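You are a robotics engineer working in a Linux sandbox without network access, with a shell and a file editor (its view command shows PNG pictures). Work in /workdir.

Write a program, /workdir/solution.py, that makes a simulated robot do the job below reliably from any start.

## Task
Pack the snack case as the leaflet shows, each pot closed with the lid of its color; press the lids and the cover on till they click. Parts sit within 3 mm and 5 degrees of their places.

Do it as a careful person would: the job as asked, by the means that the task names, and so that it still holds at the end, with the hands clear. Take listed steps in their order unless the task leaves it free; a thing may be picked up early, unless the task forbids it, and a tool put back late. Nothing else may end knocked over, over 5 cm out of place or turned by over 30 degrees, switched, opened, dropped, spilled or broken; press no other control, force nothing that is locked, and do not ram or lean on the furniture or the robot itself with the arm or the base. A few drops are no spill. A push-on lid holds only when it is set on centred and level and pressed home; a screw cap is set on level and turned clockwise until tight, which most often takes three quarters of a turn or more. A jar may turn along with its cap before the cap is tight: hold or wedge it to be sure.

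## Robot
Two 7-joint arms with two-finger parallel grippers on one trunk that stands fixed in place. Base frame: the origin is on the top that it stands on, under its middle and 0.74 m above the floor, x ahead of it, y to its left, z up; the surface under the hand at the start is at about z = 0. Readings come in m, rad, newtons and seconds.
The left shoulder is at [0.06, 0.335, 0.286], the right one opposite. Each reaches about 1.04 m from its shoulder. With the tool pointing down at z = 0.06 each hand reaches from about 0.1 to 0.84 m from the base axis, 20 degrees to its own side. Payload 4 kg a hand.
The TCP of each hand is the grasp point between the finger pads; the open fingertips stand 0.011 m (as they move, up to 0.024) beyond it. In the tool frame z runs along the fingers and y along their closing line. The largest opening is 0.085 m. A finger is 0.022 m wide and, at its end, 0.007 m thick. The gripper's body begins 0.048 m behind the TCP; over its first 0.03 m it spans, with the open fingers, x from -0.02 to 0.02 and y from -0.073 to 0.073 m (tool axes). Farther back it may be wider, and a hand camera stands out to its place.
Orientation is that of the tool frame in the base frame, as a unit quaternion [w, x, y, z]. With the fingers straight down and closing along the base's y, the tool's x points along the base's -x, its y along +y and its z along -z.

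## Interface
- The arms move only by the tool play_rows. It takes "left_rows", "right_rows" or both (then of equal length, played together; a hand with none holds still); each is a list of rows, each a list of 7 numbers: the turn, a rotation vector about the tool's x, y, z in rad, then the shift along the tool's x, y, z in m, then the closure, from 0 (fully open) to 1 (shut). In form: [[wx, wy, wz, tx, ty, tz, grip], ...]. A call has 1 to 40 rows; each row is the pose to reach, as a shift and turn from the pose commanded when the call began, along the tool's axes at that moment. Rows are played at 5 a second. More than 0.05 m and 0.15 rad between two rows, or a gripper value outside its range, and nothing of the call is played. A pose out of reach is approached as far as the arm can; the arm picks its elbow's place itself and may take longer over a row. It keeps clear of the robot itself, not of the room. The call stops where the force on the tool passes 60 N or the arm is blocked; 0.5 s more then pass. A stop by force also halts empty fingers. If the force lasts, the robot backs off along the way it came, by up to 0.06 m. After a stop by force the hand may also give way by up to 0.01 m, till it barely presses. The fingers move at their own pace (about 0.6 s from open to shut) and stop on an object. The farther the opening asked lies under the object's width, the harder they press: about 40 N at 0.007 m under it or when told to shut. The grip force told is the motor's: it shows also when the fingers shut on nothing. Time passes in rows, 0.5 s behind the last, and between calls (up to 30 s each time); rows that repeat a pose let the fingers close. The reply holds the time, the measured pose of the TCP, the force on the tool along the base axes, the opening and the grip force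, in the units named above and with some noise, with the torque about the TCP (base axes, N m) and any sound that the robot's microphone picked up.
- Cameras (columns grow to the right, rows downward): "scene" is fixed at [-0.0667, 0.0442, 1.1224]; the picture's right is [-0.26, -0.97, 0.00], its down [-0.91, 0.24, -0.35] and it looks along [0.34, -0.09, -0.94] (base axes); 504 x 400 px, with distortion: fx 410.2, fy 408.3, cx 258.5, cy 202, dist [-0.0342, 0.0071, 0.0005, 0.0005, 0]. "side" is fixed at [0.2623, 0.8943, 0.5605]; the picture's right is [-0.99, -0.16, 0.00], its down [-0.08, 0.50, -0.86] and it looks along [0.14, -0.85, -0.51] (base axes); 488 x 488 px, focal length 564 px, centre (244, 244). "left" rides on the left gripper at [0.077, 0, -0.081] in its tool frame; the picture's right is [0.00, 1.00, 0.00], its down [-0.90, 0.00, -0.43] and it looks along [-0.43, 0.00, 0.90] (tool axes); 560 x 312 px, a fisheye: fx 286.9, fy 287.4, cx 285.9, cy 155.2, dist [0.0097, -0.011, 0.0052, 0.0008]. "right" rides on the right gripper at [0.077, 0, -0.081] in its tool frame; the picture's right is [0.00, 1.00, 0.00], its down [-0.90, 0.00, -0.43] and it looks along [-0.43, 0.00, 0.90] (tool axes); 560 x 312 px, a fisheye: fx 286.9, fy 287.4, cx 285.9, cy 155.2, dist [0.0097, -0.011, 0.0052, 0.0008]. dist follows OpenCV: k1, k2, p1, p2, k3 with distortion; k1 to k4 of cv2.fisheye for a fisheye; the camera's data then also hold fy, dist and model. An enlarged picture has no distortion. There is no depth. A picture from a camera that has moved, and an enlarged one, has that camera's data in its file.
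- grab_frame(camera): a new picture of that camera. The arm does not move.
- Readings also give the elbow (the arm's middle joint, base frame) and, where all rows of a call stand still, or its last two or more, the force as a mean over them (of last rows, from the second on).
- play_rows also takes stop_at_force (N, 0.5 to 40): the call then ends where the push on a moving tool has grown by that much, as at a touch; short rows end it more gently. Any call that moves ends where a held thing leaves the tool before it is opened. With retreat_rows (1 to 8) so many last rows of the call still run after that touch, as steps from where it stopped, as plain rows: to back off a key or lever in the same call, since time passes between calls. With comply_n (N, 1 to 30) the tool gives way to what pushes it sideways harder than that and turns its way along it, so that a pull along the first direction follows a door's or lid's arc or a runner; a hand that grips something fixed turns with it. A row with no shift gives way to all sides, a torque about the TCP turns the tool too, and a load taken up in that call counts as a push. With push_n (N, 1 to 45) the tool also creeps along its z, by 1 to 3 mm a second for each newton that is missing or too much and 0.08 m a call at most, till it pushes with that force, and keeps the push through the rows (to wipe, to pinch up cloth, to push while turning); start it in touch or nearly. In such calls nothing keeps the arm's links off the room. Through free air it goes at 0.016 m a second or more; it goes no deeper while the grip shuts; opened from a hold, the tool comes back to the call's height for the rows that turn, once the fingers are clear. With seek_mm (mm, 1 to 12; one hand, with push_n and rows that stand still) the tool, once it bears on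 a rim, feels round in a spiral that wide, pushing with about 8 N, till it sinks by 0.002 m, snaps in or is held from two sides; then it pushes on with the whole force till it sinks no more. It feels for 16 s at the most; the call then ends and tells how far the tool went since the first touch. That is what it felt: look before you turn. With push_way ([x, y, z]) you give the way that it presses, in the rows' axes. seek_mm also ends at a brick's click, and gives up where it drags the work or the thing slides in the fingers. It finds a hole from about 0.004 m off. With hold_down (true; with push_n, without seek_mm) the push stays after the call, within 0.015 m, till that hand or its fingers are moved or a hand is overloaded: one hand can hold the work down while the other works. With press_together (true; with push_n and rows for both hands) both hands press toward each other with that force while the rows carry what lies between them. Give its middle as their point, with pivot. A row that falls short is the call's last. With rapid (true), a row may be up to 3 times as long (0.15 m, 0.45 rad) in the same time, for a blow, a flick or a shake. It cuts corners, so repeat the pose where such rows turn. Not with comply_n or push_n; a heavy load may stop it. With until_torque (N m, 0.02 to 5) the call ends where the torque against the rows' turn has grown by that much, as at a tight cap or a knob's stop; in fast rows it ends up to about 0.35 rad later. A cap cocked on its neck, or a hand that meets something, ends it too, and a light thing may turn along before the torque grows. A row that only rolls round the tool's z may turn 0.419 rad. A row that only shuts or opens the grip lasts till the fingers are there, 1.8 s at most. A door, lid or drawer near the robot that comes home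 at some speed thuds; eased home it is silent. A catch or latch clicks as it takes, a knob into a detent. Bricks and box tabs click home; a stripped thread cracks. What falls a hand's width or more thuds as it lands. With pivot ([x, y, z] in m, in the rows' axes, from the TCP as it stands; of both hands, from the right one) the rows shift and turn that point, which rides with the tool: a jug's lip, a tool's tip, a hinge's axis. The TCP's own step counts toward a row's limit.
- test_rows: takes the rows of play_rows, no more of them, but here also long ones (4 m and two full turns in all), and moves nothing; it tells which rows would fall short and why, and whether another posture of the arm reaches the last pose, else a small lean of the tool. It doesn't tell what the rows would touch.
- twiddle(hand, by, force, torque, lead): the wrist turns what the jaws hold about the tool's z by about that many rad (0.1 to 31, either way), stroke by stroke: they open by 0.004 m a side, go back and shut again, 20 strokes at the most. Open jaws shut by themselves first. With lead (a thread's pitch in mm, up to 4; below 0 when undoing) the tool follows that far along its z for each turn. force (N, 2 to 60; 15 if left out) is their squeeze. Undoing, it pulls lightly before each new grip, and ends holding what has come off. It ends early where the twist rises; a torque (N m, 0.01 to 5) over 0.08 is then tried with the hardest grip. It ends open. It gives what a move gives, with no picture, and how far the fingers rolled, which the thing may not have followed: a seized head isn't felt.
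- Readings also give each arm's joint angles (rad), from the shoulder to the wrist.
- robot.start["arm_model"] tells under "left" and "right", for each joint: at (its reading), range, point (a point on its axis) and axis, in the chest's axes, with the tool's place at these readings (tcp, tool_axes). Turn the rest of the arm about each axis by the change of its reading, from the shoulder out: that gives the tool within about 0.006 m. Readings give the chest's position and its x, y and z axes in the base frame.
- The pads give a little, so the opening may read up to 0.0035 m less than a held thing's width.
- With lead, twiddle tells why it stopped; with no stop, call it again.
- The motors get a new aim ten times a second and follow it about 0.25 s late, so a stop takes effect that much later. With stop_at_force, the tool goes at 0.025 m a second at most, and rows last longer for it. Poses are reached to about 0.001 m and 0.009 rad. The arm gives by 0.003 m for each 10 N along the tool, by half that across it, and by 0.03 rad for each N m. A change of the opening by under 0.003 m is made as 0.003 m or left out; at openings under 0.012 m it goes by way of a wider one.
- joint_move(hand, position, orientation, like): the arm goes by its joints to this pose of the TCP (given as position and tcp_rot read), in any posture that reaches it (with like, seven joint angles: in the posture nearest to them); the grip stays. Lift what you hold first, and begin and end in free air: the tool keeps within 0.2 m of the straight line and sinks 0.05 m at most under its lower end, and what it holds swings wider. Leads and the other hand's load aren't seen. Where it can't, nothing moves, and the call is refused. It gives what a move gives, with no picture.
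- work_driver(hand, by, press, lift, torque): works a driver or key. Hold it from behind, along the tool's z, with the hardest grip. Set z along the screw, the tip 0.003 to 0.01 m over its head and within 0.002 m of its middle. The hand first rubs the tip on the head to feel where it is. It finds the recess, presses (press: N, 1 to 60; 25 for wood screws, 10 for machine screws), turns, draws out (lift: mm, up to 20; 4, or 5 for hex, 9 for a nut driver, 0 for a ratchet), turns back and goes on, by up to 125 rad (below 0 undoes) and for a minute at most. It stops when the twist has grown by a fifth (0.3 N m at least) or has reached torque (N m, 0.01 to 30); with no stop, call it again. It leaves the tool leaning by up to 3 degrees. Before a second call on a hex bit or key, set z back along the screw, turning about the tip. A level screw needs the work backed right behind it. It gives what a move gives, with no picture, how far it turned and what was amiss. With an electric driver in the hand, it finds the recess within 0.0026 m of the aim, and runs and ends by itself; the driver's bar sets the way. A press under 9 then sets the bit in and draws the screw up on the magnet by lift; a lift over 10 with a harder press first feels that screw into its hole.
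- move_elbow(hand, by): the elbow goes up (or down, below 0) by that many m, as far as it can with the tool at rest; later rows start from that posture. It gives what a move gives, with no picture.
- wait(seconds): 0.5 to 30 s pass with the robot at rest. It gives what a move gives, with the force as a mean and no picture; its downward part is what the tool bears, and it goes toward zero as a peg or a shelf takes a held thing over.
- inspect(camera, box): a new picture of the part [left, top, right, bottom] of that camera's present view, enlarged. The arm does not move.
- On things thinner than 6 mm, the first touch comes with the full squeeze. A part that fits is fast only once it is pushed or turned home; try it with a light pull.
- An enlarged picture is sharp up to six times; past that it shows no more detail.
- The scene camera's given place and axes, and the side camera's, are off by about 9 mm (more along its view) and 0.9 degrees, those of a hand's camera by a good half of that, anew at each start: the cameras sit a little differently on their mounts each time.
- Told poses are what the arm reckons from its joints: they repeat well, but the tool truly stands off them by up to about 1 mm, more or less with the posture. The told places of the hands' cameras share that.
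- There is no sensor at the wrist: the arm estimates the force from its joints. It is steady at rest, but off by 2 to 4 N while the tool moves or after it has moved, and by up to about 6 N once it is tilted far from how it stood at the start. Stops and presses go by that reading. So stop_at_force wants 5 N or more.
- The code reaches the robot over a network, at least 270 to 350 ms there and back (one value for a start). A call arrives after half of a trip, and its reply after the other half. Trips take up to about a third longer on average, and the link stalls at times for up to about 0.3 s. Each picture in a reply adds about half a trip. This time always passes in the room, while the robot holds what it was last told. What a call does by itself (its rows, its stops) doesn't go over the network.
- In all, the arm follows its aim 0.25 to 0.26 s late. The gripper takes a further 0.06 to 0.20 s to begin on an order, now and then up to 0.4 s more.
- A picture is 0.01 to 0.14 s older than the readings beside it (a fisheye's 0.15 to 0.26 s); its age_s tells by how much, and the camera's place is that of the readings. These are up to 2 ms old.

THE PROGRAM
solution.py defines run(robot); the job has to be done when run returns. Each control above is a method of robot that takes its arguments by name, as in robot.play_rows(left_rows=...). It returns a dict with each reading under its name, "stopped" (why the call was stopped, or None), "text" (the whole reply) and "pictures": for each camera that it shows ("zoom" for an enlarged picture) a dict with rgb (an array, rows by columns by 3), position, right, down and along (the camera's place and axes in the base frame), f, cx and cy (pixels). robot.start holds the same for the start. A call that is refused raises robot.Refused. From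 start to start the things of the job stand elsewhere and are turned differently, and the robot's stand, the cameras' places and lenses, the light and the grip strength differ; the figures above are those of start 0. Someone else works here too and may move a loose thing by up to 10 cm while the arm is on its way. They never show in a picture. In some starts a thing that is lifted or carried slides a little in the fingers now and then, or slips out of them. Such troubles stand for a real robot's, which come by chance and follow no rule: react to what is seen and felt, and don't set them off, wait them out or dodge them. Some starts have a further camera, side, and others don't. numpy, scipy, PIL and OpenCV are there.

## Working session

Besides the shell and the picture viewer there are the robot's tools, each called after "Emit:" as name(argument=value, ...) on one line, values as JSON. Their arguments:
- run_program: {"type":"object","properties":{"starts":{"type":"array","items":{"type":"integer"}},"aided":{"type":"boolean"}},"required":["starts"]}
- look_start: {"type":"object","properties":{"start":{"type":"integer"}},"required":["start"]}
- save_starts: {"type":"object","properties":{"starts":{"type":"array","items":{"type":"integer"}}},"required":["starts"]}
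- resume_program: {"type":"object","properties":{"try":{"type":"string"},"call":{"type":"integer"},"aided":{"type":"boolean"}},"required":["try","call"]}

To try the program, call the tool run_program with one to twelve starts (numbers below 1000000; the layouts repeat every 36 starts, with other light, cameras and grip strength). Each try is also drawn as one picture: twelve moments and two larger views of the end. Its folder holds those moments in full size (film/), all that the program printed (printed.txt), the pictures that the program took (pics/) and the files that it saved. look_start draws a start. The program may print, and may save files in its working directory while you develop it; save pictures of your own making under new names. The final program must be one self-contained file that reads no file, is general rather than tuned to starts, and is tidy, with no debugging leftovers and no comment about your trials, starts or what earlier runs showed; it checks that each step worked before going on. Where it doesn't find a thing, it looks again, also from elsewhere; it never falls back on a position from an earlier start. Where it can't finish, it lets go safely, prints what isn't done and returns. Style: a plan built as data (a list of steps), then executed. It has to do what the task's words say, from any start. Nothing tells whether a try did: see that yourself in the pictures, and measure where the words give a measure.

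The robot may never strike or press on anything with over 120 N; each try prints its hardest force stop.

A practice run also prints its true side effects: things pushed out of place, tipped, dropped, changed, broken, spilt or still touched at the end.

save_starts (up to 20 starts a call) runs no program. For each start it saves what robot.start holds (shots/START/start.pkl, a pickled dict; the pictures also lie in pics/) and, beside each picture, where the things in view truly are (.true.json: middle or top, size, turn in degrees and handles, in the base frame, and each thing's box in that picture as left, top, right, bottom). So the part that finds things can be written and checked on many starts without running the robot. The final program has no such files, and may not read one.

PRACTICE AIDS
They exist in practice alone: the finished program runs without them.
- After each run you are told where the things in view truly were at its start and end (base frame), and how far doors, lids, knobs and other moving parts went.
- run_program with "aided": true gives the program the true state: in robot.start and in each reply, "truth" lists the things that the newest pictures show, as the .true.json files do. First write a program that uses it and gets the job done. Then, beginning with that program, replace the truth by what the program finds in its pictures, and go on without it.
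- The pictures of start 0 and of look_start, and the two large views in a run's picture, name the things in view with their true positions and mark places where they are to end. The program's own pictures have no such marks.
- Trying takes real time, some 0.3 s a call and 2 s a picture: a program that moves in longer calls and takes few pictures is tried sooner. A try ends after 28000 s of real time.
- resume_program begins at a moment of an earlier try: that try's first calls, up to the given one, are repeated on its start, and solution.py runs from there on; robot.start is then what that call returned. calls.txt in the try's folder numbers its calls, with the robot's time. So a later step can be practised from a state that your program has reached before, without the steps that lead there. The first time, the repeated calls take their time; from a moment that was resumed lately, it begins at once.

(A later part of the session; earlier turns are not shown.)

View /workdir/dev/view/sc0.png

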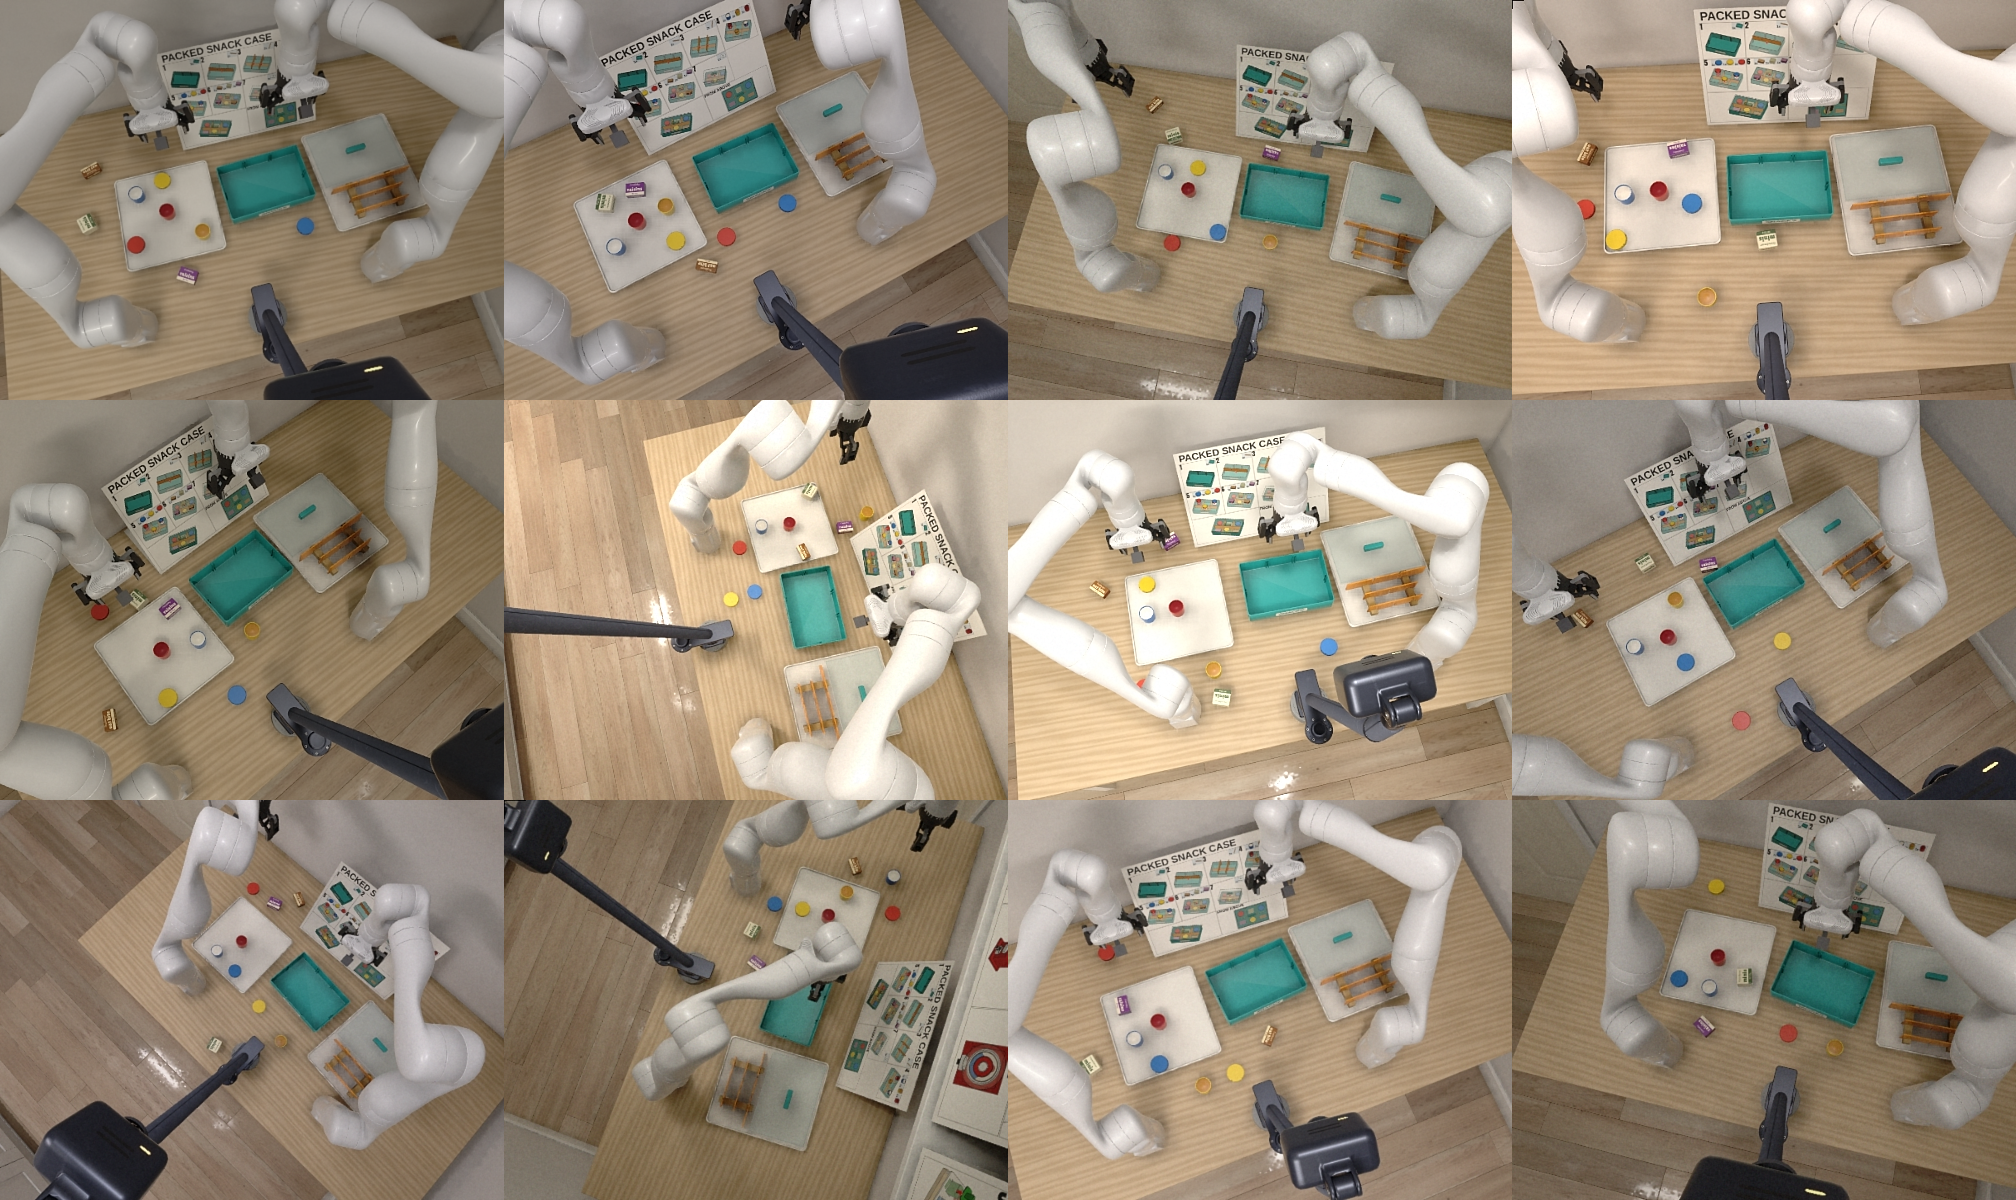

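View /workdir/dev/view/sc1.png

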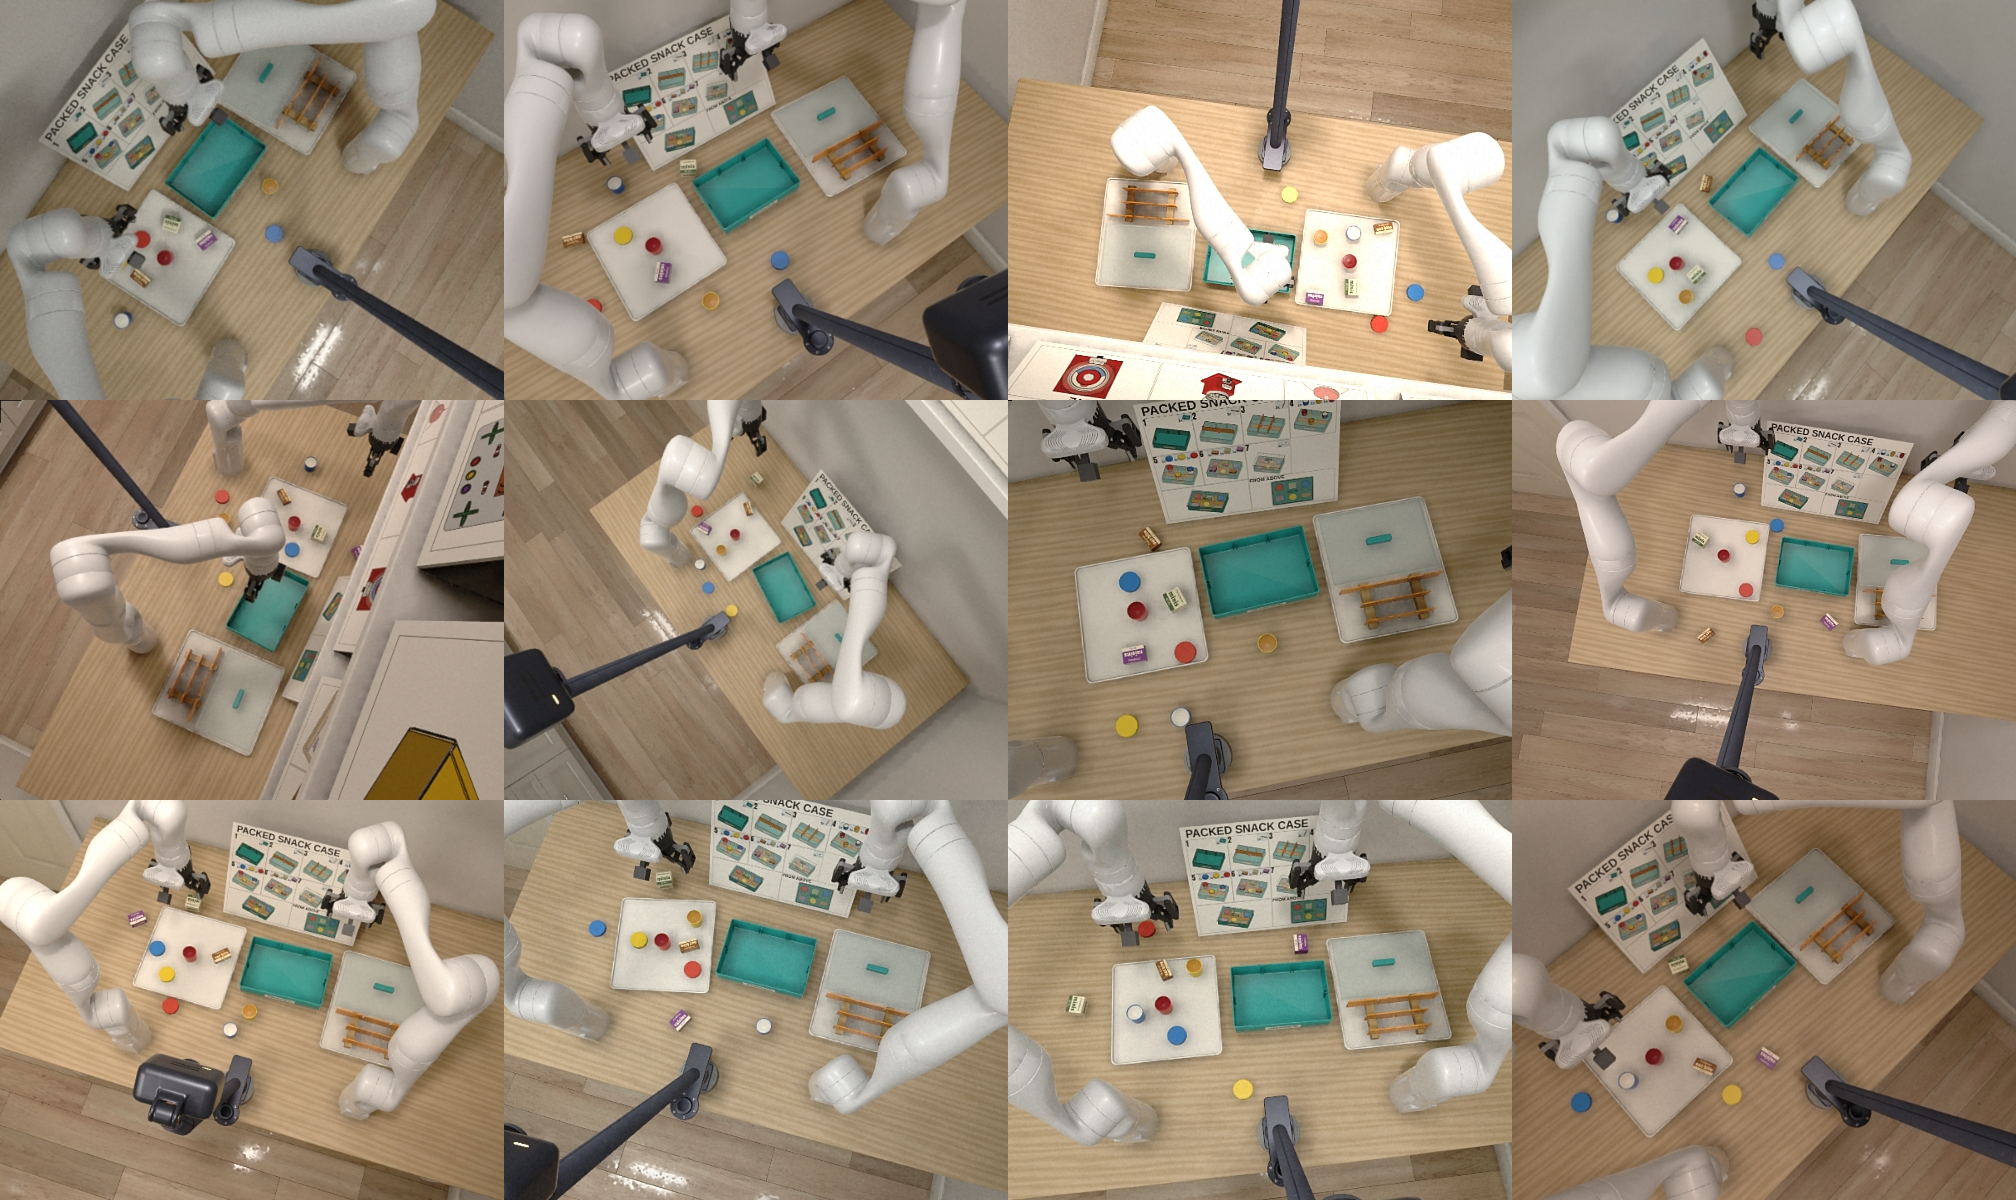

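View /workdir/dev/view/sc2.png

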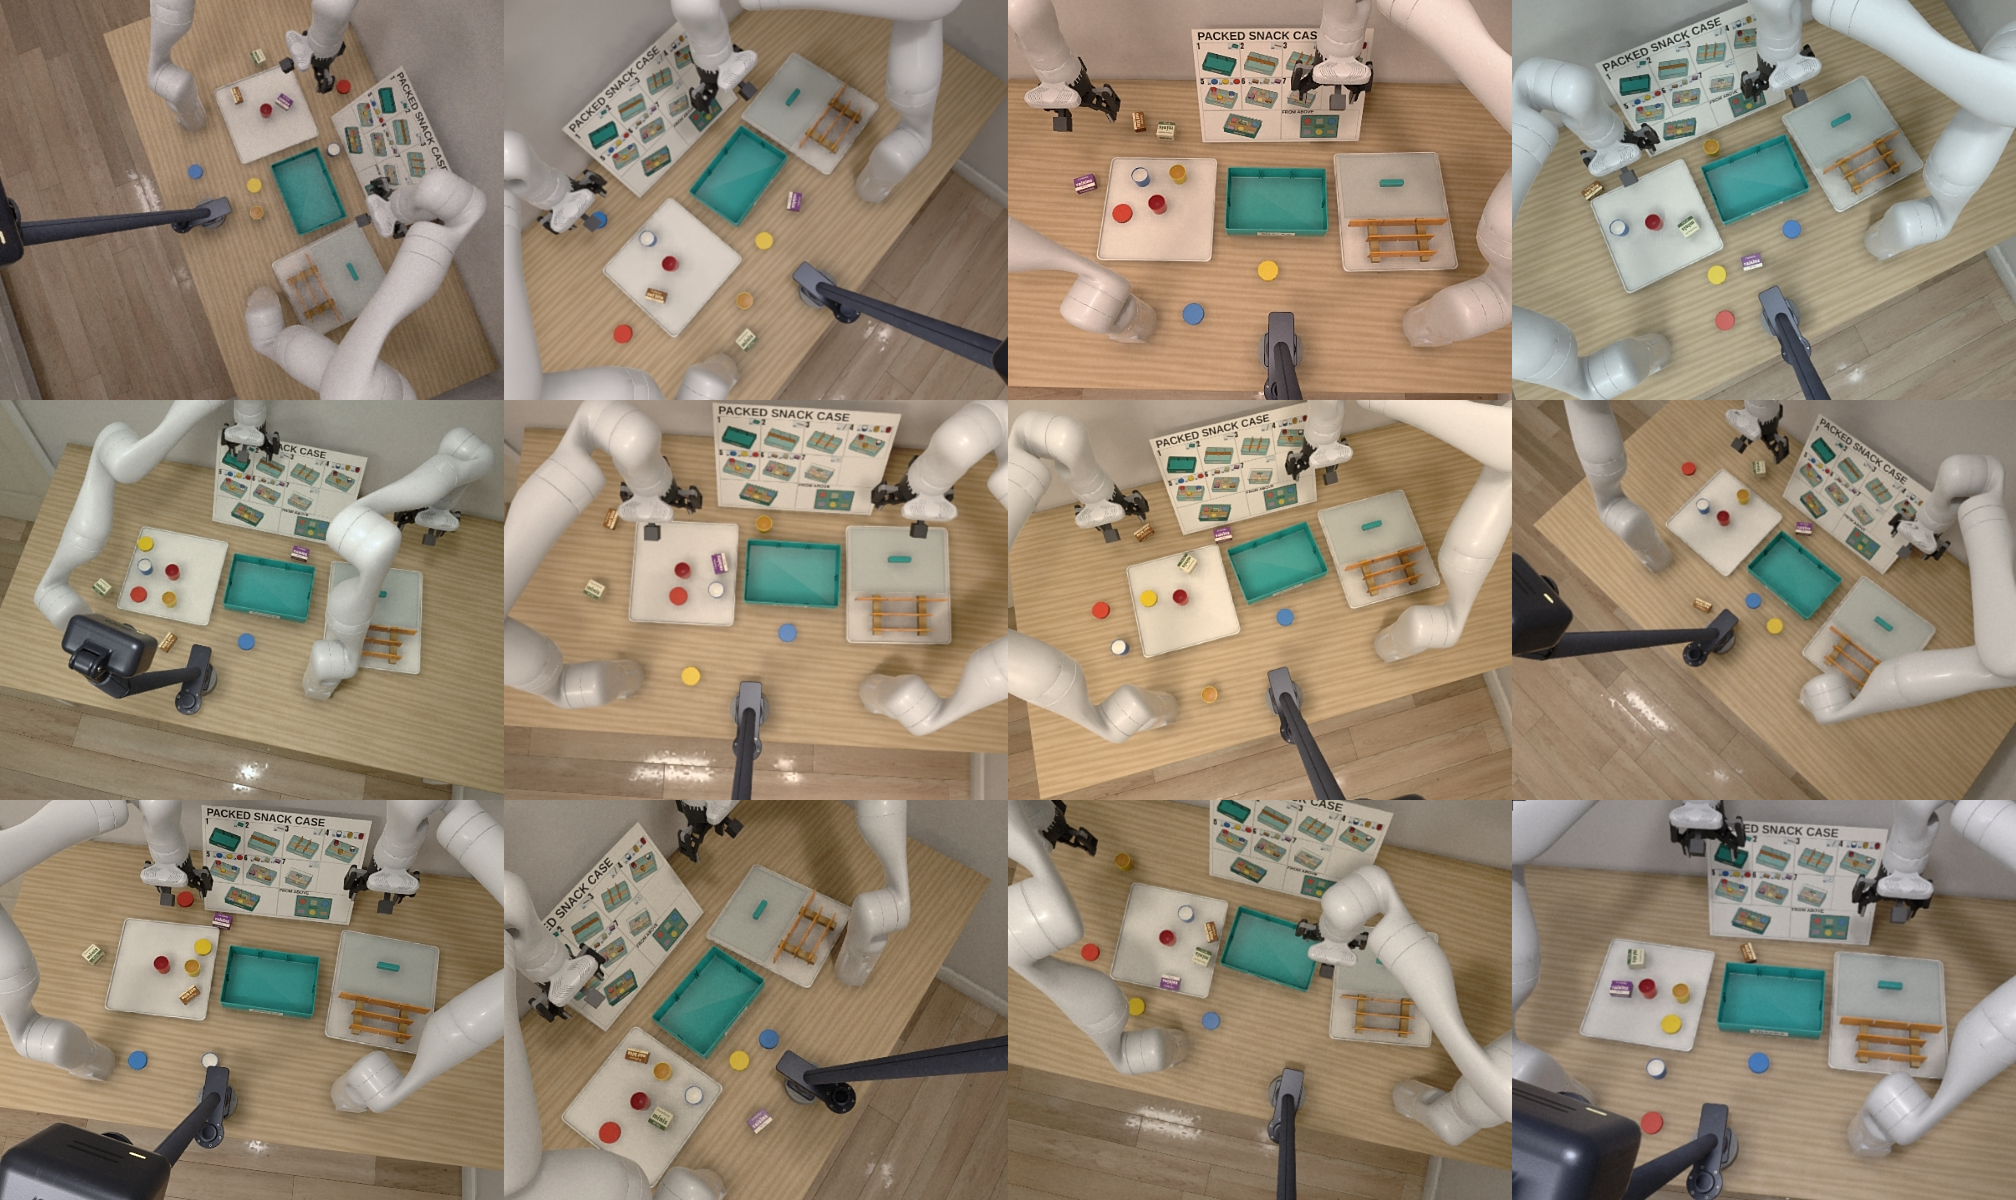

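```bash
cd /workdir; cat > dev/truth.py <<'E'
import json,glob
import numpy as np
def truth(s):
    out={}
    for f in sorted(glob.glob(f'/workdir/shots/{s}/pics/*.true.json')):
        for o in json.load(open(f))['things']:
            key=(o['name'],tuple(o['centre']))
            out[key]=o
    return list(out.values())
if __name__=='__main__':
    from collections import defaultdict
    D=defaultdict(list)
    for s in range(36):
        for o in truth(s):
            D[(o['name'],tuple(o['size']))].append(o['centre']+[o['yaw'],o['tilt']])
    for k,v in D.items():
        v=np.array(v); print(k,len(v),v.min(0),v.max(0))
E
python3 dev/truth.py
```

```text
('snack case', (0.246, 0.166, 0.056)) 36 [ 2.95e-01 -1.82e-01  2.80e-02 -1.01e+02  0.00e+00] [ 3.82e-01  1.17e-01  2.80e-02 -8.40e+01  0.00e+00]
('long divider', (0.238, 0.003, 0.042)) 36 [ 2.45e-01 -4.76e-01  3.00e-02 -9.60e+01  0.00e+00] [ 3.17e-01 -2.08e-01  3.00e-02 -8.30e+01  0.00e+00]
('short divider', (0.158, 0.003, 0.042)) 72 [ 1.65e-01 -4.76e-01  3.00e-02 -9.60e+01  0.00e+00] [ 2.77e-01 -2.12e-01  3.00e-02 -8.30e+01  0.00e+00]
('red dip pot', (0.042, 0.042, 0.036)) 36 [ 2.95e-01  1.05e-01  2.30e-02 -9.40e+01  0.00e+00] [ 3.65e-01  4.05e-01  2.30e-02 -7.80e+01  0.00e+00]
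('yellow dip pot', (0.042, 0.042, 0.036)) 36 [ 6.00e-02 -1.71e-01  1.80e-02 -1.75e+02  0.00e+00] [6.16e-01 5.76e-01 2.30e-02 1.78e+02 0.00e+00]
('blue dip pot', (0.042, 0.042, 0.036)) 36 [ 9.40e-02 -1.30e-01  1.80e-02 -1.72e+02  0.00e+00] [6.02e-01 5.04e-01 2.30e-02 1.62e+02 0.00e+00]
('raisin box', (0.05, 0.036, 0.022)) 36 [ 4.10e-02 -2.27e-01  1.10e-02 -1.22e+02  0.00e+00] [5.79e-01 5.03e-01 1.60e-02 1.78e+02 0.00e+00]
('mini cracker pack', (0.046, 0.042, 0.03)) 36 [-4.80e-02 -4.00e-03  1.50e-02 -1.74e+02  0.00e+00] [5.88e-01 4.84e-01 2.00e-02 1.68e+02 0.00e+00]
('oat bite pack', (0.054, 0.03, 0.02)) 36 [ 1.80e-02 -7.30e-02  1.00e-02 -1.66e+02  0.00e+00] [6.03e-01 5.17e-01 1.50e-02 1.59e+02 0.00e+00]
('red dip pot lid', (0.049, 0.049, 0.011)) 36 [ 3.10e-02  1.50e-02  6.00e-03 -1.61e+02  0.00e+00] [6.12e-01 6.16e-01 1.10e-02 1.66e+02 0.00e+00]
('yellow dip pot lid', (0.049, 0.049, 0.011)) 36 [ 7.40e-02 -1.02e-01  6.00e-03 -1.70e+02  0.00e+00] [5.78e-01 4.54e-01 1.10e-02 1.73e+02 0.00e+00]
('blue dip pot lid', (0.049, 0.049, 0.011)) 36 [ 0.00e+00 -1.69e-01  6.00e-03 -1.71e+02  0.00e+00] [5.97e-01 4.62e-01 1.10e-02 1.77e+02 0.00e+00]
('snack case cover', (0.253, 0.173, 0.03)) 36 [ 3.53e-01 -4.76e-01  2.00e-02 -9.60e+01  0.00e+00] [ 4.26e-01 -1.95e-01  2.00e-02 -8.30e+01  0.00e+00]
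('leaflet', (0.42, 0.193, 0.265)) 33 [  0.58   -0.202   0.133 -93.      0.   ] [  0.646   0.124   0.133 -88.      0.   ]
('white tray', (0.28, 0.28, 0.012)) 29 [ 2.95e-01  1.55e-01  6.00e-03 -9.10e+01  0.00e+00] [ 3.65e-01  3.05e-01  6.00e-03 -7.80e+01  0.00e+00]
('white tray', (0.28, 0.32, 0.023)) 10 [ 2.90e-01 -4.76e-01  1.20e-02 -9.10e+01  0.00e+00] [ 3.62e-01 -2.02e-01  1.20e-02 -8.30e+01  0.00e+00]
```

```bash
cd /workdir; cat > dev/mlib.py <<'E'
import numpy as np, cv2, math
from scipy.spatial.transform import Rotation as Rot

def quat_R(q): return Rot.from_quat([q[1],q[2],q[3],q[0]]).as_matrix()
def R_quat(R):
    q=Rot.from_matrix(R).as_quat(); return [float(q[3]),float(q[0]),float(q[1]),float(q[2])]
DOWN=np.diag([-1.,1,-1])
def down(yaw=0.,pitch=0.):
    return Rot.from_euler('z',yaw).as_matrix()@DOWN@Rot.from_euler('y',pitch).as_matrix()

class Bot:
    def __init__(s,robot):
        s.r=robot; s.last=robot.start
        s.p={h:np.array(robot.start[h+'_position'],float) for h in('left','right')}
        s.R={h:quat_R(robot.start[h+'_tcp_rot']) for h in('left','right')}
        s.g={h:1-min(1,robot.start[h+'_grip_width']/0.085) for h in('left','right')}
    def meas(s,h): return np.array(s.last[h+'_position'],float),quat_R(s.last[h+'_tcp_rot'])
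    def rows(s,h,way,step=0.04,rstep=0.14,g=None):
        p0,R0=s.p[h],s.R[h]; p,R=p0,R0; out=[]
        g=s.g[h] if g is None else g
        for (q,Q) in way:
            q=np.array(q,float); Q=R if Q is None else Q
            w=Rot.from_matrix(R.T@Q).as_rotvec()
            n=max(1,int(np.ceil(max(np.linalg.norm(q-p)/step,np.linalg.norm(w)/rstep)-1e-9)))
            for i in range(1,n+1):
                out.append((p+(q-p)*i/n,R@Rot.from_rotvec(w*i/n).as_matrix(),g))
            p,R=q,Q
        return out
    def rel(s,h,poses):
        p0,R0=s.p[h],s.R[h]
        return [[*map(float,Rot.from_matrix(R0.T@R).as_rotvec()),*map(float,R0.T@(p-p0)),float(g)] for p,R,g in poses]
    def play(s,h,poses,quiet=False,**kw):
        for i in range(0,len(poses),40):
            c=poses[i:i+40]
            r=s.r.play_rows(**{h+'_rows':s.rel(h,c)},**kw); s.last=r
            s.p[h],s.R[h],s.g[h]=c[-1]
            if not quiet: s.show(h,r)
            if r['stopped'] or kw:
                s.p[h],s.R[h]=s.meas(h)
                break
        return r
    def show(s,h,r):
        p,R=s.meas(h)
        print(f"t={r['t']} {h} cmd",np.round(s.p[h],4),'got',p,'roterr',np.round(Rot.from_matrix(R@s.R[h].T).as_rotvec(),4),'F',r[h+'_wrist_force'],'T',r[h+'_torque'],'w',r[h+'_grip_width'],'gf',r[h+'_gripper_force'],'q',r[h+'_joint angles'],'stop',r['stopped'],list(r.get('pictures',{})))
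        ex=[l for l in r['text'].split('\n') if not l.startswith(('left_','right_','chest','t:'))]
        if ex: print('   TEXT',ex)
    def move(s,h,p,R=None,step=0.04,rstep=0.14,g=None,**kw):
        return s.play(h,s.rows(h,[(p,R)],step,rstep,g),**kw)
    def grip(s,h,w,n=1):
        return s.play(h,[(s.p[h],s.R[h],1-w/0.085)]*n)
def project(cam,P):
    P=np.asarray(P,float); d=P-np.asarray(cam['position'])
    x=d@np.asarray(cam['right']);y=d@np.asarray(cam['down']);z=d@np.asarray(cam['along'])
    f=cam['f'];fy=cam.get('fy',f);m=cam.get('model')
    if m=='fisheye':
        r=np.hypot(x,y);t=np.arctan2(r,z);k=cam['dist'];t2=t*t
        td=t*(1+t2*(k[0]+t2*(k[1]+t2*(k[2]+t2*k[3]))));sc=td/np.maximum(r,1e-12);a,b=x*sc,y*sc
    else:
        a,b=x/z,y/z
        if m=='radial':
            k=cam['dist'];r2=a*a+b*b;g=1+r2*(k[0]+r2*(k[1]+r2*k[4]))
            a,b=a*g+2*k[2]*a*b+k[3]*(r2+2*a*a),b*g+k[2]*(r2+2*b*b)+2*k[3]*a*b
    return np.stack([f*a+cam['cx'],fy*b+cam['cy']],-1)
E
cat > dev/mk.sh <<'E'
#!/bin/bash
cat /workdir/dev/mlib.py $1 > /workdir/solution.py
E
chmod +x dev/mk.sh
cat > dev/e1.py <<'E'
def run(robot):
    b=Bot(robot)
    T={o['name']:o for o in robot.start['truth']} if isinstance(robot.start['truth'],list) else robot.start['truth']
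    print(T.keys())
    c=np.array(T['snack case']['centre']); L=np.array(T['leaflet']['centre'])
    b.move('left',[0.35,0.45,0.3])
    b.move('right',[0.35,-0.45,0.3])
    r=robot.grab_frame(camera='scene'); print(r['text'])
    cam=r['pictures']['scene']
    P=np.array([[L[0]+dx,L[1]+dy,z] for dx,z in((-0.097,0),(0.097,0.265)) for dy in(-.21,.21)])
    uv=project(cam,P); box=[*np.maximum(uv.min(0),0),*np.minimum(uv.max(0),[504,400])]
    r=robot.inspect(camera='scene',box=[int(v) for v in box]); print(r['text'],{k:(v if k!='rgb' else v.shape) for k,v in r['pictures']['zoom'].items()})
    b.move('right',[0.40,L[1],0.24],down(0,-0.5))
    r=robot.grab_frame(camera='right')
    for box in ([100,0,460,200],[280,0,420,100],[140,0,280,100],[140,80,280,180],[280,80,420,180],[140,160,280,260],[280,160,420,260]):
        r=robot.inspect(camera='right',box=box); print(r['text'],{k:(v if k!='rgb' else v.shape) for k,v in r['pictures']['zoom'].items()})
E
dev/mk.sh dev/e1.py
```

```text
(no output)
```

Emit:
run_program(starts=[0], aided=true)

```text
start 0: the program ran to its end; ended at 15 s after 13 calls; force stops 0; side effects: none; picture: runs/003_start0/film.png
truly, at the start (base frame, m): snack case middle [0.359, -0.089, 0.028], turned -87.0 degrees; long divider middle [0.296, -0.387, 0.03], turned -86.0 degrees; short divider middle [0.256, -0.389, 0.03], turned -86.0 degrees; short divider middle [0.216, -0.392, 0.03], turned -86.0 degrees; red dip pot middle [0.348, 0.2, 0.023], turned -90.0 degrees; yellow dip pot middle [0.265, 0.115, 0.023], turned -123.0 degrees; blue dip pot middle [0.421, 0.276, 0.023], turned -159.0 degrees; raisin box middle [0.159, 0.181, 0.011], turned -122.0 degrees; mini cracker pack middle [0.372, 0.428, 0.015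], turned 18.0 degrees; oat bite pack middle [0.539, 0.4, 0.01], turned 108.0 degrees; red dip pot lid middle [0.28, 0.305, 0.011], turned 81.0 degrees; yellow dip pot lid middle [0.453, 0.2, 0.011], turned -13.0 degrees; blue dip pot lid middle [0.215, -0.169, 0.006], turned 79.0 degrees; snack case cover middle [0.404, -0.38, 0.02], turned -86.0 degrees; leaflet middle [0.635, -0.09, 0.133], turned -90.0 degrees; white tray middle [0.348, 0.2, 0.006], turned -90.0 degrees
truly, at the end (base frame, m): snack case middle [0.359, -0.089, 0.028], turned -87.0 degrees; long divider middle [0.296, -0.387, 0.03], turned -86.0 degrees; short divider middle [0.256, -0.389, 0.03], turned -86.0 degrees; short divider middle [0.216, -0.392, 0.03], turned -86.0 degrees; red dip pot middle [0.348, 0.2, 0.023], turned -90.0 degrees; yellow dip pot middle [0.265, 0.115, 0.023], turned -123.0 degrees; blue dip pot middle [0.421, 0.276, 0.023], turned -159.0 degrees; raisin box middle [0.159, 0.181, 0.011], turned -122.0 degrees; mini cracker pack middle [0.372, 0.428, 0.015], turned 18.0 degrees; oat bite pack middle [0.539, 0.4, 0.01], turned 108.0 degrees; red dip pot lid middle [0.28, 0.305, 0.011], turned 81.0 degrees; yellow dip pot lid middle [0.453, 0.2, 0.011], turned -13.0 degrees; blue dip pot lid middle [0.215, -0.169, 0.006], turned 79.0 degrees; snack case cover middle [0.404, -0.38, 0.02], turned -86.0 degrees; leaflet middle [0.635, -0.09, 0.133], turned -90.0 degrees; white tray middle [0.348, 0.2, 0.006], turned -90.0 degrees
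 'cx': 324.0, 'cy': 519.3, 'age_s': 0.028, 'rgb': (396, 504, 3)}
t=11.0 right cmd [ 0.4  -0.09  0.24] got [ 0.4004 -0.0904  0.241 ] roterr [0.0058 0.0008 0.0015] F [-1.7, -0.1, -2.1] T [0.13, -0.35, -0.05] w 0.0851 gf 0.1 q [-1.372, -0.281, -1.991, 2.063, 0.091, 0.565, 2.389] stop None []
   TEXT ["right joints allow a turn about the tool's z of: [2.793, -0.873]"]
1.19 times; it has an f, cx and cy of its own {'position': array([ 0.2948, -0.0911,  0.276 ]), 'right': array([-0.0016,  1.    ,  0.0032]), 'down': array([ 0.5866, -0.0017,  0.8098]), 'along': array([ 0.8098,  0.0033, -0.5866]), 'f': 340.9, 'cx': 292.4, 'cy': 370.5, 'age_s': 0.197, 'rgb': (560, 560, 3)}
3.32 times; it has an f, cx and cy of its own {'position': array([ 0.2948, -0.0911,  0.276 ]), 'right': array([-0.0016,  1.    ,  0.0031]), 'down': array([ 0.5866, -0.0016,  0.8098]), 'along': array([ 0.8098,  0.0032, -0.5866]), 'f': 952.5, 'cx': 21.7, 'cy': 683.4, 'age_s': 0.195, 'rgb': (560, 560, 3)}
3.23 times; it has an f, cx and cy of its own {'position': array([ 0.2948, -0.091 ,  0.276 ]), 'right': array([-0.0016,  1.    ,  0.0031]), 'down': array([ 0.5866, -0.0016,  0.8099]), 'along': array([ 0.8099,  0.0032, -0.5866]), 'f': 925.5, 'cx': 579.0, 'cy': 677.4, 'age_s': 0.203, 'rgb': (560, 560, 3)}
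3.55 times; it has an f, cx and cy of its own {'position': array([ 0.2948, -0.0911,  0.276 ]), 'right': array([-0.0016,  1.    ,  0.0032]), 'down': array([ 0.5866, -0.0016,  0.8098]), 'along': array([ 0.8098,  0.0032, -0.5866]), 'f': 1018.0, 'cx': 580.9, 'cy': 381.1, 'age_s': 0.187, 'rgb': (560, 560, 3)}
3.63 times; it has an f, cx and cy of its own {'position': array([ 0.2948, -0.0911,  0.276 ]), 'right': array([-0.0016,  1.    ,  0.0032]), 'down': array([ 0.5866, -0.0016,  0.8098]), 'along': array([ 0.8098,  0.0032, -0.5866]), 'f': 1041.1, 'cx': 21.9, 'cy': 381.8, 'age_s': 0.219, 'rgb': (560, 560, 3)}
3.45 times; it has an f, cx and cy of its own {'position': array([ 0.2948, -0.0911,  0.276 ]), 'right': array([-0.0016,  1.    ,  0.0031]), 'down': array([ 0.5866, -0.0016,  0.8098]), 'along': array([ 0.8098,  0.0032, -0.5866]), 'f': 991.2, 'cx': 580.3, 'cy': 63.4, 'age_s': 0.193, 'rgb': (560, 560, 3)}
3.54 times; it has an f, cx and cy of its own {'position': array([ 0.2948, -0.0911,  0.276 ]), 'right': array([-0.0016,  1.    ,  0.0031]), 'down': array([ 0.5866, -0.0016,  0.8098]), 'along': array([ 0.8098,  0.0032, -0.5866]), 'f': 1015.5, 'cx': 21.7, 'cy': 61.6, 'age_s': 0.201, 'rgb': (560, 560, 3)}
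```

```bash
cd /workdir; ls -R runs/003_start0; cat runs/003_start0/calls.txt; head -c 2500 runs/003_start0/printed.txt
```

```text
runs/003_start0:
calls.txt
film
film.png
pics
printed.txt
solution.py

runs/003_start0/film:
00_0s.png
01_0s.png
02_6s.png
03_6s.png
04_6s.png
05_7s.png
06_7s.png
07_12s.png
08_12s.png
09_12s.png
10_15s.png
11_15s.png

runs/003_start0/pics:
000_left.json
000_left.png
000_right.json
000_right.png
000_scene.json
000_scene.png
000_side.json
000_side.png
004_scene.json
004_scene.png
005_zoom.json
005_zoom.png
007_right.json
007_right.png
008_zoom.json
008_zoom.png
010_zoom.json
010_zoom.png
011_zoom.json
011_zoom.png
012_zoom.json
012_zoom.png
013_zoom.json
013_zoom.png
014_zoom.json
014_zoom.png
015_zoom.json
015_zoom.png
1 3.3 s play_rows
2 6.4 s play_rows
3 6.7 s grab_frame
4 7.2 s inspect
5 11.0 s play_rows
6 11.3 s grab_frame
7 11.8 s inspect
8 12.3 s inspect
9 12.8 s inspect
10 13.4 s inspect
11 13.9 s inspect
12 14.4 s inspect
13 14.9 s inspect
dict_keys(['snack case', 'long divider', 'short divider', 'red dip pot', 'yellow dip pot', 'blue dip pot', 'raisin box', 'mini cracker pack', 'oat bite pack', 'red dip pot lid', 'yellow dip pot lid', 'blue dip pot lid', 'snack case cover', 'leaflet', 'white tray'])
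t=3.3 left cmd [0.35 0.45 0.3 ] got [0.3501 0.4503 0.2992] roterr [-0.002 -0.002  0.   ] F [-2.1, 0.8, 1.3] T [-0.17, -0.51, 0.08] w 0.0851 gf 0.1 q [-1.595, 0.387, -1.581, 1.824, 0.396, 1.34, 3.06] stop None []
   TEXT ["left joints allow a turn about the tool's z of: [0.873, -6.283]"]
t=6.4 right cmd [ 0.35 -0.45  0.3 ] got [ 0.3498 -0.4502  0.3   ] roterr [ 0.004 -0.004  0.002] F [-1.3, 0.1, -1.3] T [0.06, -0.1, -0.03] w 0.0851 gf 0.1 q [-1.6, 0.393, -1.592, 1.822, 0.4, 1.342, 3.056] stop None []
   TEXT ["right joints allow a turn about the tool's z of: [6.283, -0.873]"]
taken
2.74 times; it has an f, cx and cy of its own {'position': array([-0.0667,  0.0442,  1.1224]), 'right': array([-0.2586, -0.966 ,  0.    ]), 'down': array([-0.9053,  0.2424, -0.3488]), 'along': array([ 0.3369, -0.0902, -0.9372]), 'f': 1122.5, 'cx': 324.0, 'cy': 519.3, 'age_s': 0.028, 'rgb': (396, 504, 3)}
t=11.0 right cmd [ 0.4  -0.09  0.24] got [ 0.4004 -0.0904  0.241 ] roterr [0.0058 0.0008 0.0015] F [-1.7, -0.1, -2.1] T [0.13, -0.35, -0.05] w 0.0851 gf 0.1 q [-1.372, -0.281, -1.991, 2.063, 0.091, 0.565, 2.389] stop None []
   TEXT ["right joints allow a turn about the tool's z of: [2.793, -0.873]"]
1.19 times; it has an f, cx and cy of its own {'position': array([ 0.2948, -0.0911,  0.276 ]), 'right': array([-0.0016,  1.    ,  0.0032]), 'down': array([ 0.5866, -0.0017,  0.8098]), 'along': array([ 0.8098,  0.0033, -0.5866]), 'f': 340.9, 'cx': 292.4, 'cy': 370.5, 'age_s': 0.197, 'rgb': (560, 560, 3)}
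3.32 times; it has an f, cx and cy of its own {'position': array([ 0.2948, -0.0911,  0.276 ]), 'right': array([-0.0016,  1.    ,  0.0031]), 'down': array([ 0.5866, -0.0016,  0.8098]), 'along': array([ 0.8098,  0.0032, -0.5866]), 'f': 952.5, 'cx': 21.7, 'cy': 683.4, 'age_s': 0.195, 'rgb': (560, 560, 3)}
3.23 times; it has an f, cx and cy of its own {'position': array([ 0.2948, -0.091 ,  0.276 ]), 'right': array([-0.0016,  1.    ,  0.0031]), 'down': array([ 0.5866, -0.0016,  0.8099]), 'along': array([ 0.8099,  0.0032, -0.5866]), 'f': 925.5, 'cx': 579.0, 'cy': 677.4, 'age_s': 0.203, 'rgb': (560, 560, 3)}
3.55 times; it has an f, cx and cy of its own {'position': array([ 0.2948, -0.0911,  0.276 ]), 'right': array([-0.0016,  1. 
```

View /workdir/runs/003_start0/film.png

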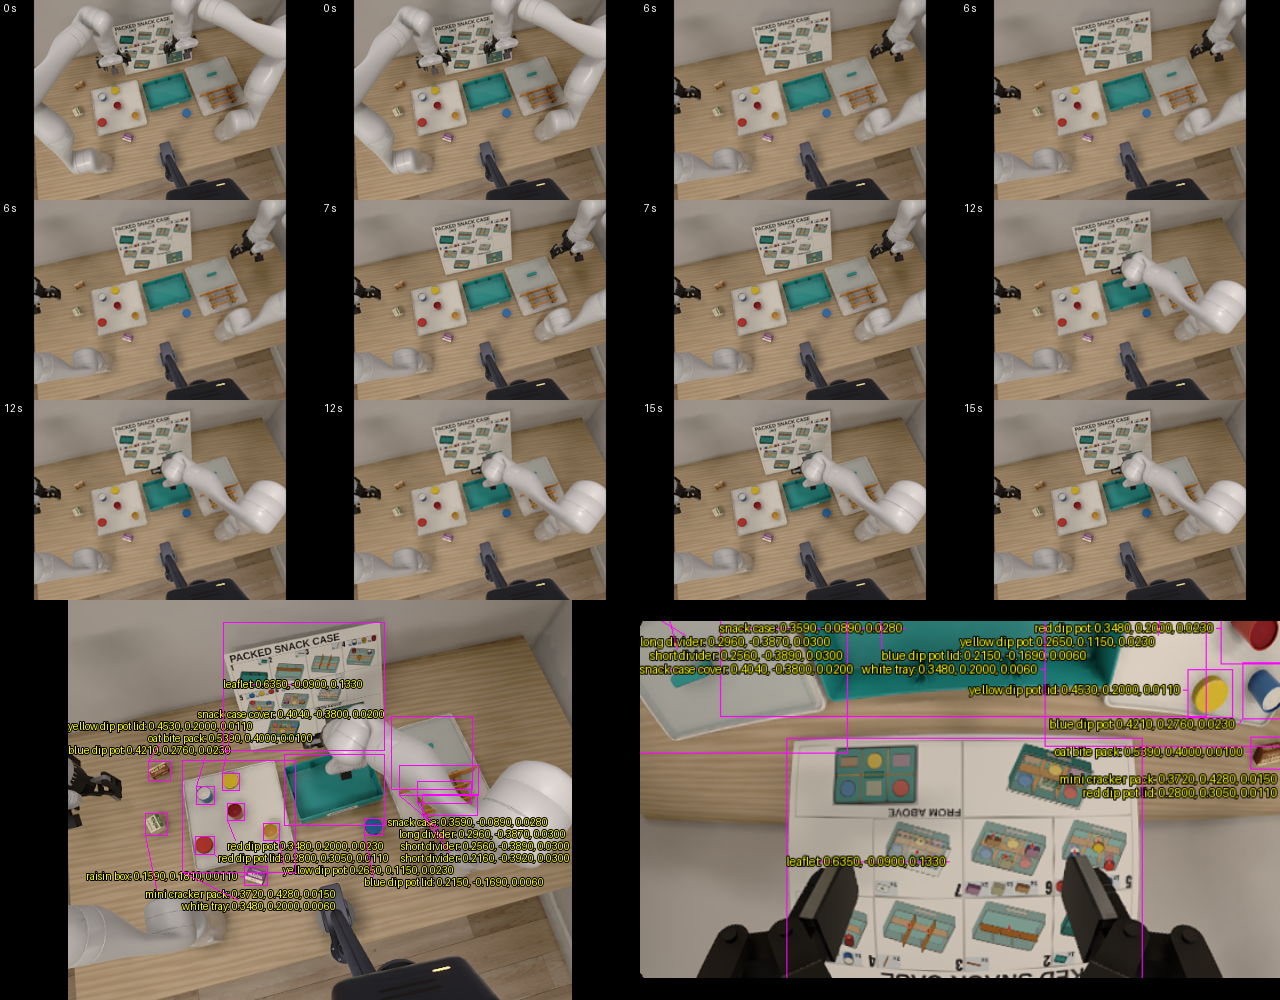

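```bash
cd /workdir; cat > dev/mont.py <<'E'
import sys,cv2,numpy as np
def mont(ims,cols,out,size=None):
    if size: ims=[cv2.resize(i,size,interpolation=cv2.INTER_AREA if i.shape[1]>size[0] else cv2.INTER_CUBIC) for i in ims]
    h=max(i.shape[0] for i in ims);w=max(i.shape[1] for i in ims)
    rows=(len(ims)+cols-1)//cols
    M=np.zeros((rows*h,cols*w,3),np.uint8)
    for k,i in enumerate(ims):
        if i.ndim==2:i=cv2.cvtColor(i,cv2.COLOR_GRAY2BGR)
        M[k//cols*h:k//cols*h+i.shape[0],k%cols*w:k%cols*w+i.shape[1]]=i
    cv2.imwrite(out,M)
if __name__=='__main__':
    cols=int(sys.argv[1]); sc=float(sys.argv[2]); ims=[]
    for f in sys.argv[3:]:
        i=cv2.imread(f); i=cv2.resize(i,None,fx=sc,fy=sc,interpolation=cv2.INTER_CUBIC if sc>1 else cv2.INTER_AREA)
        cv2.putText(i,f.split('/')[-1][:-4],(4,14),0,0.45,(0,0,255),1); ims.append(i)
    mont(ims,cols,'/workdir/dev/view/m.png')
E
python3 - <<'E'
import sys; sys.path.insert(0,'/workdir/dev')
from mont import *
d='/workdir/runs/003_start0/pics/'
ims=[cv2.rotate(cv2.imread(d+f'{i:03d}_zoom.png'),cv2.ROTATE_180) for i in (15,14,13,12,10,11)]
mont(ims,2,'/workdir/dev/view/m.png')
cv2.imwrite('/workdir/dev/view/a.png',cv2.resize(cv2.imread(d+'005_zoom.png'),None,fx=2.5,fy=2.5,interpolation=cv2.INTER_CUBIC))
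E
```

```text
(no output)
```

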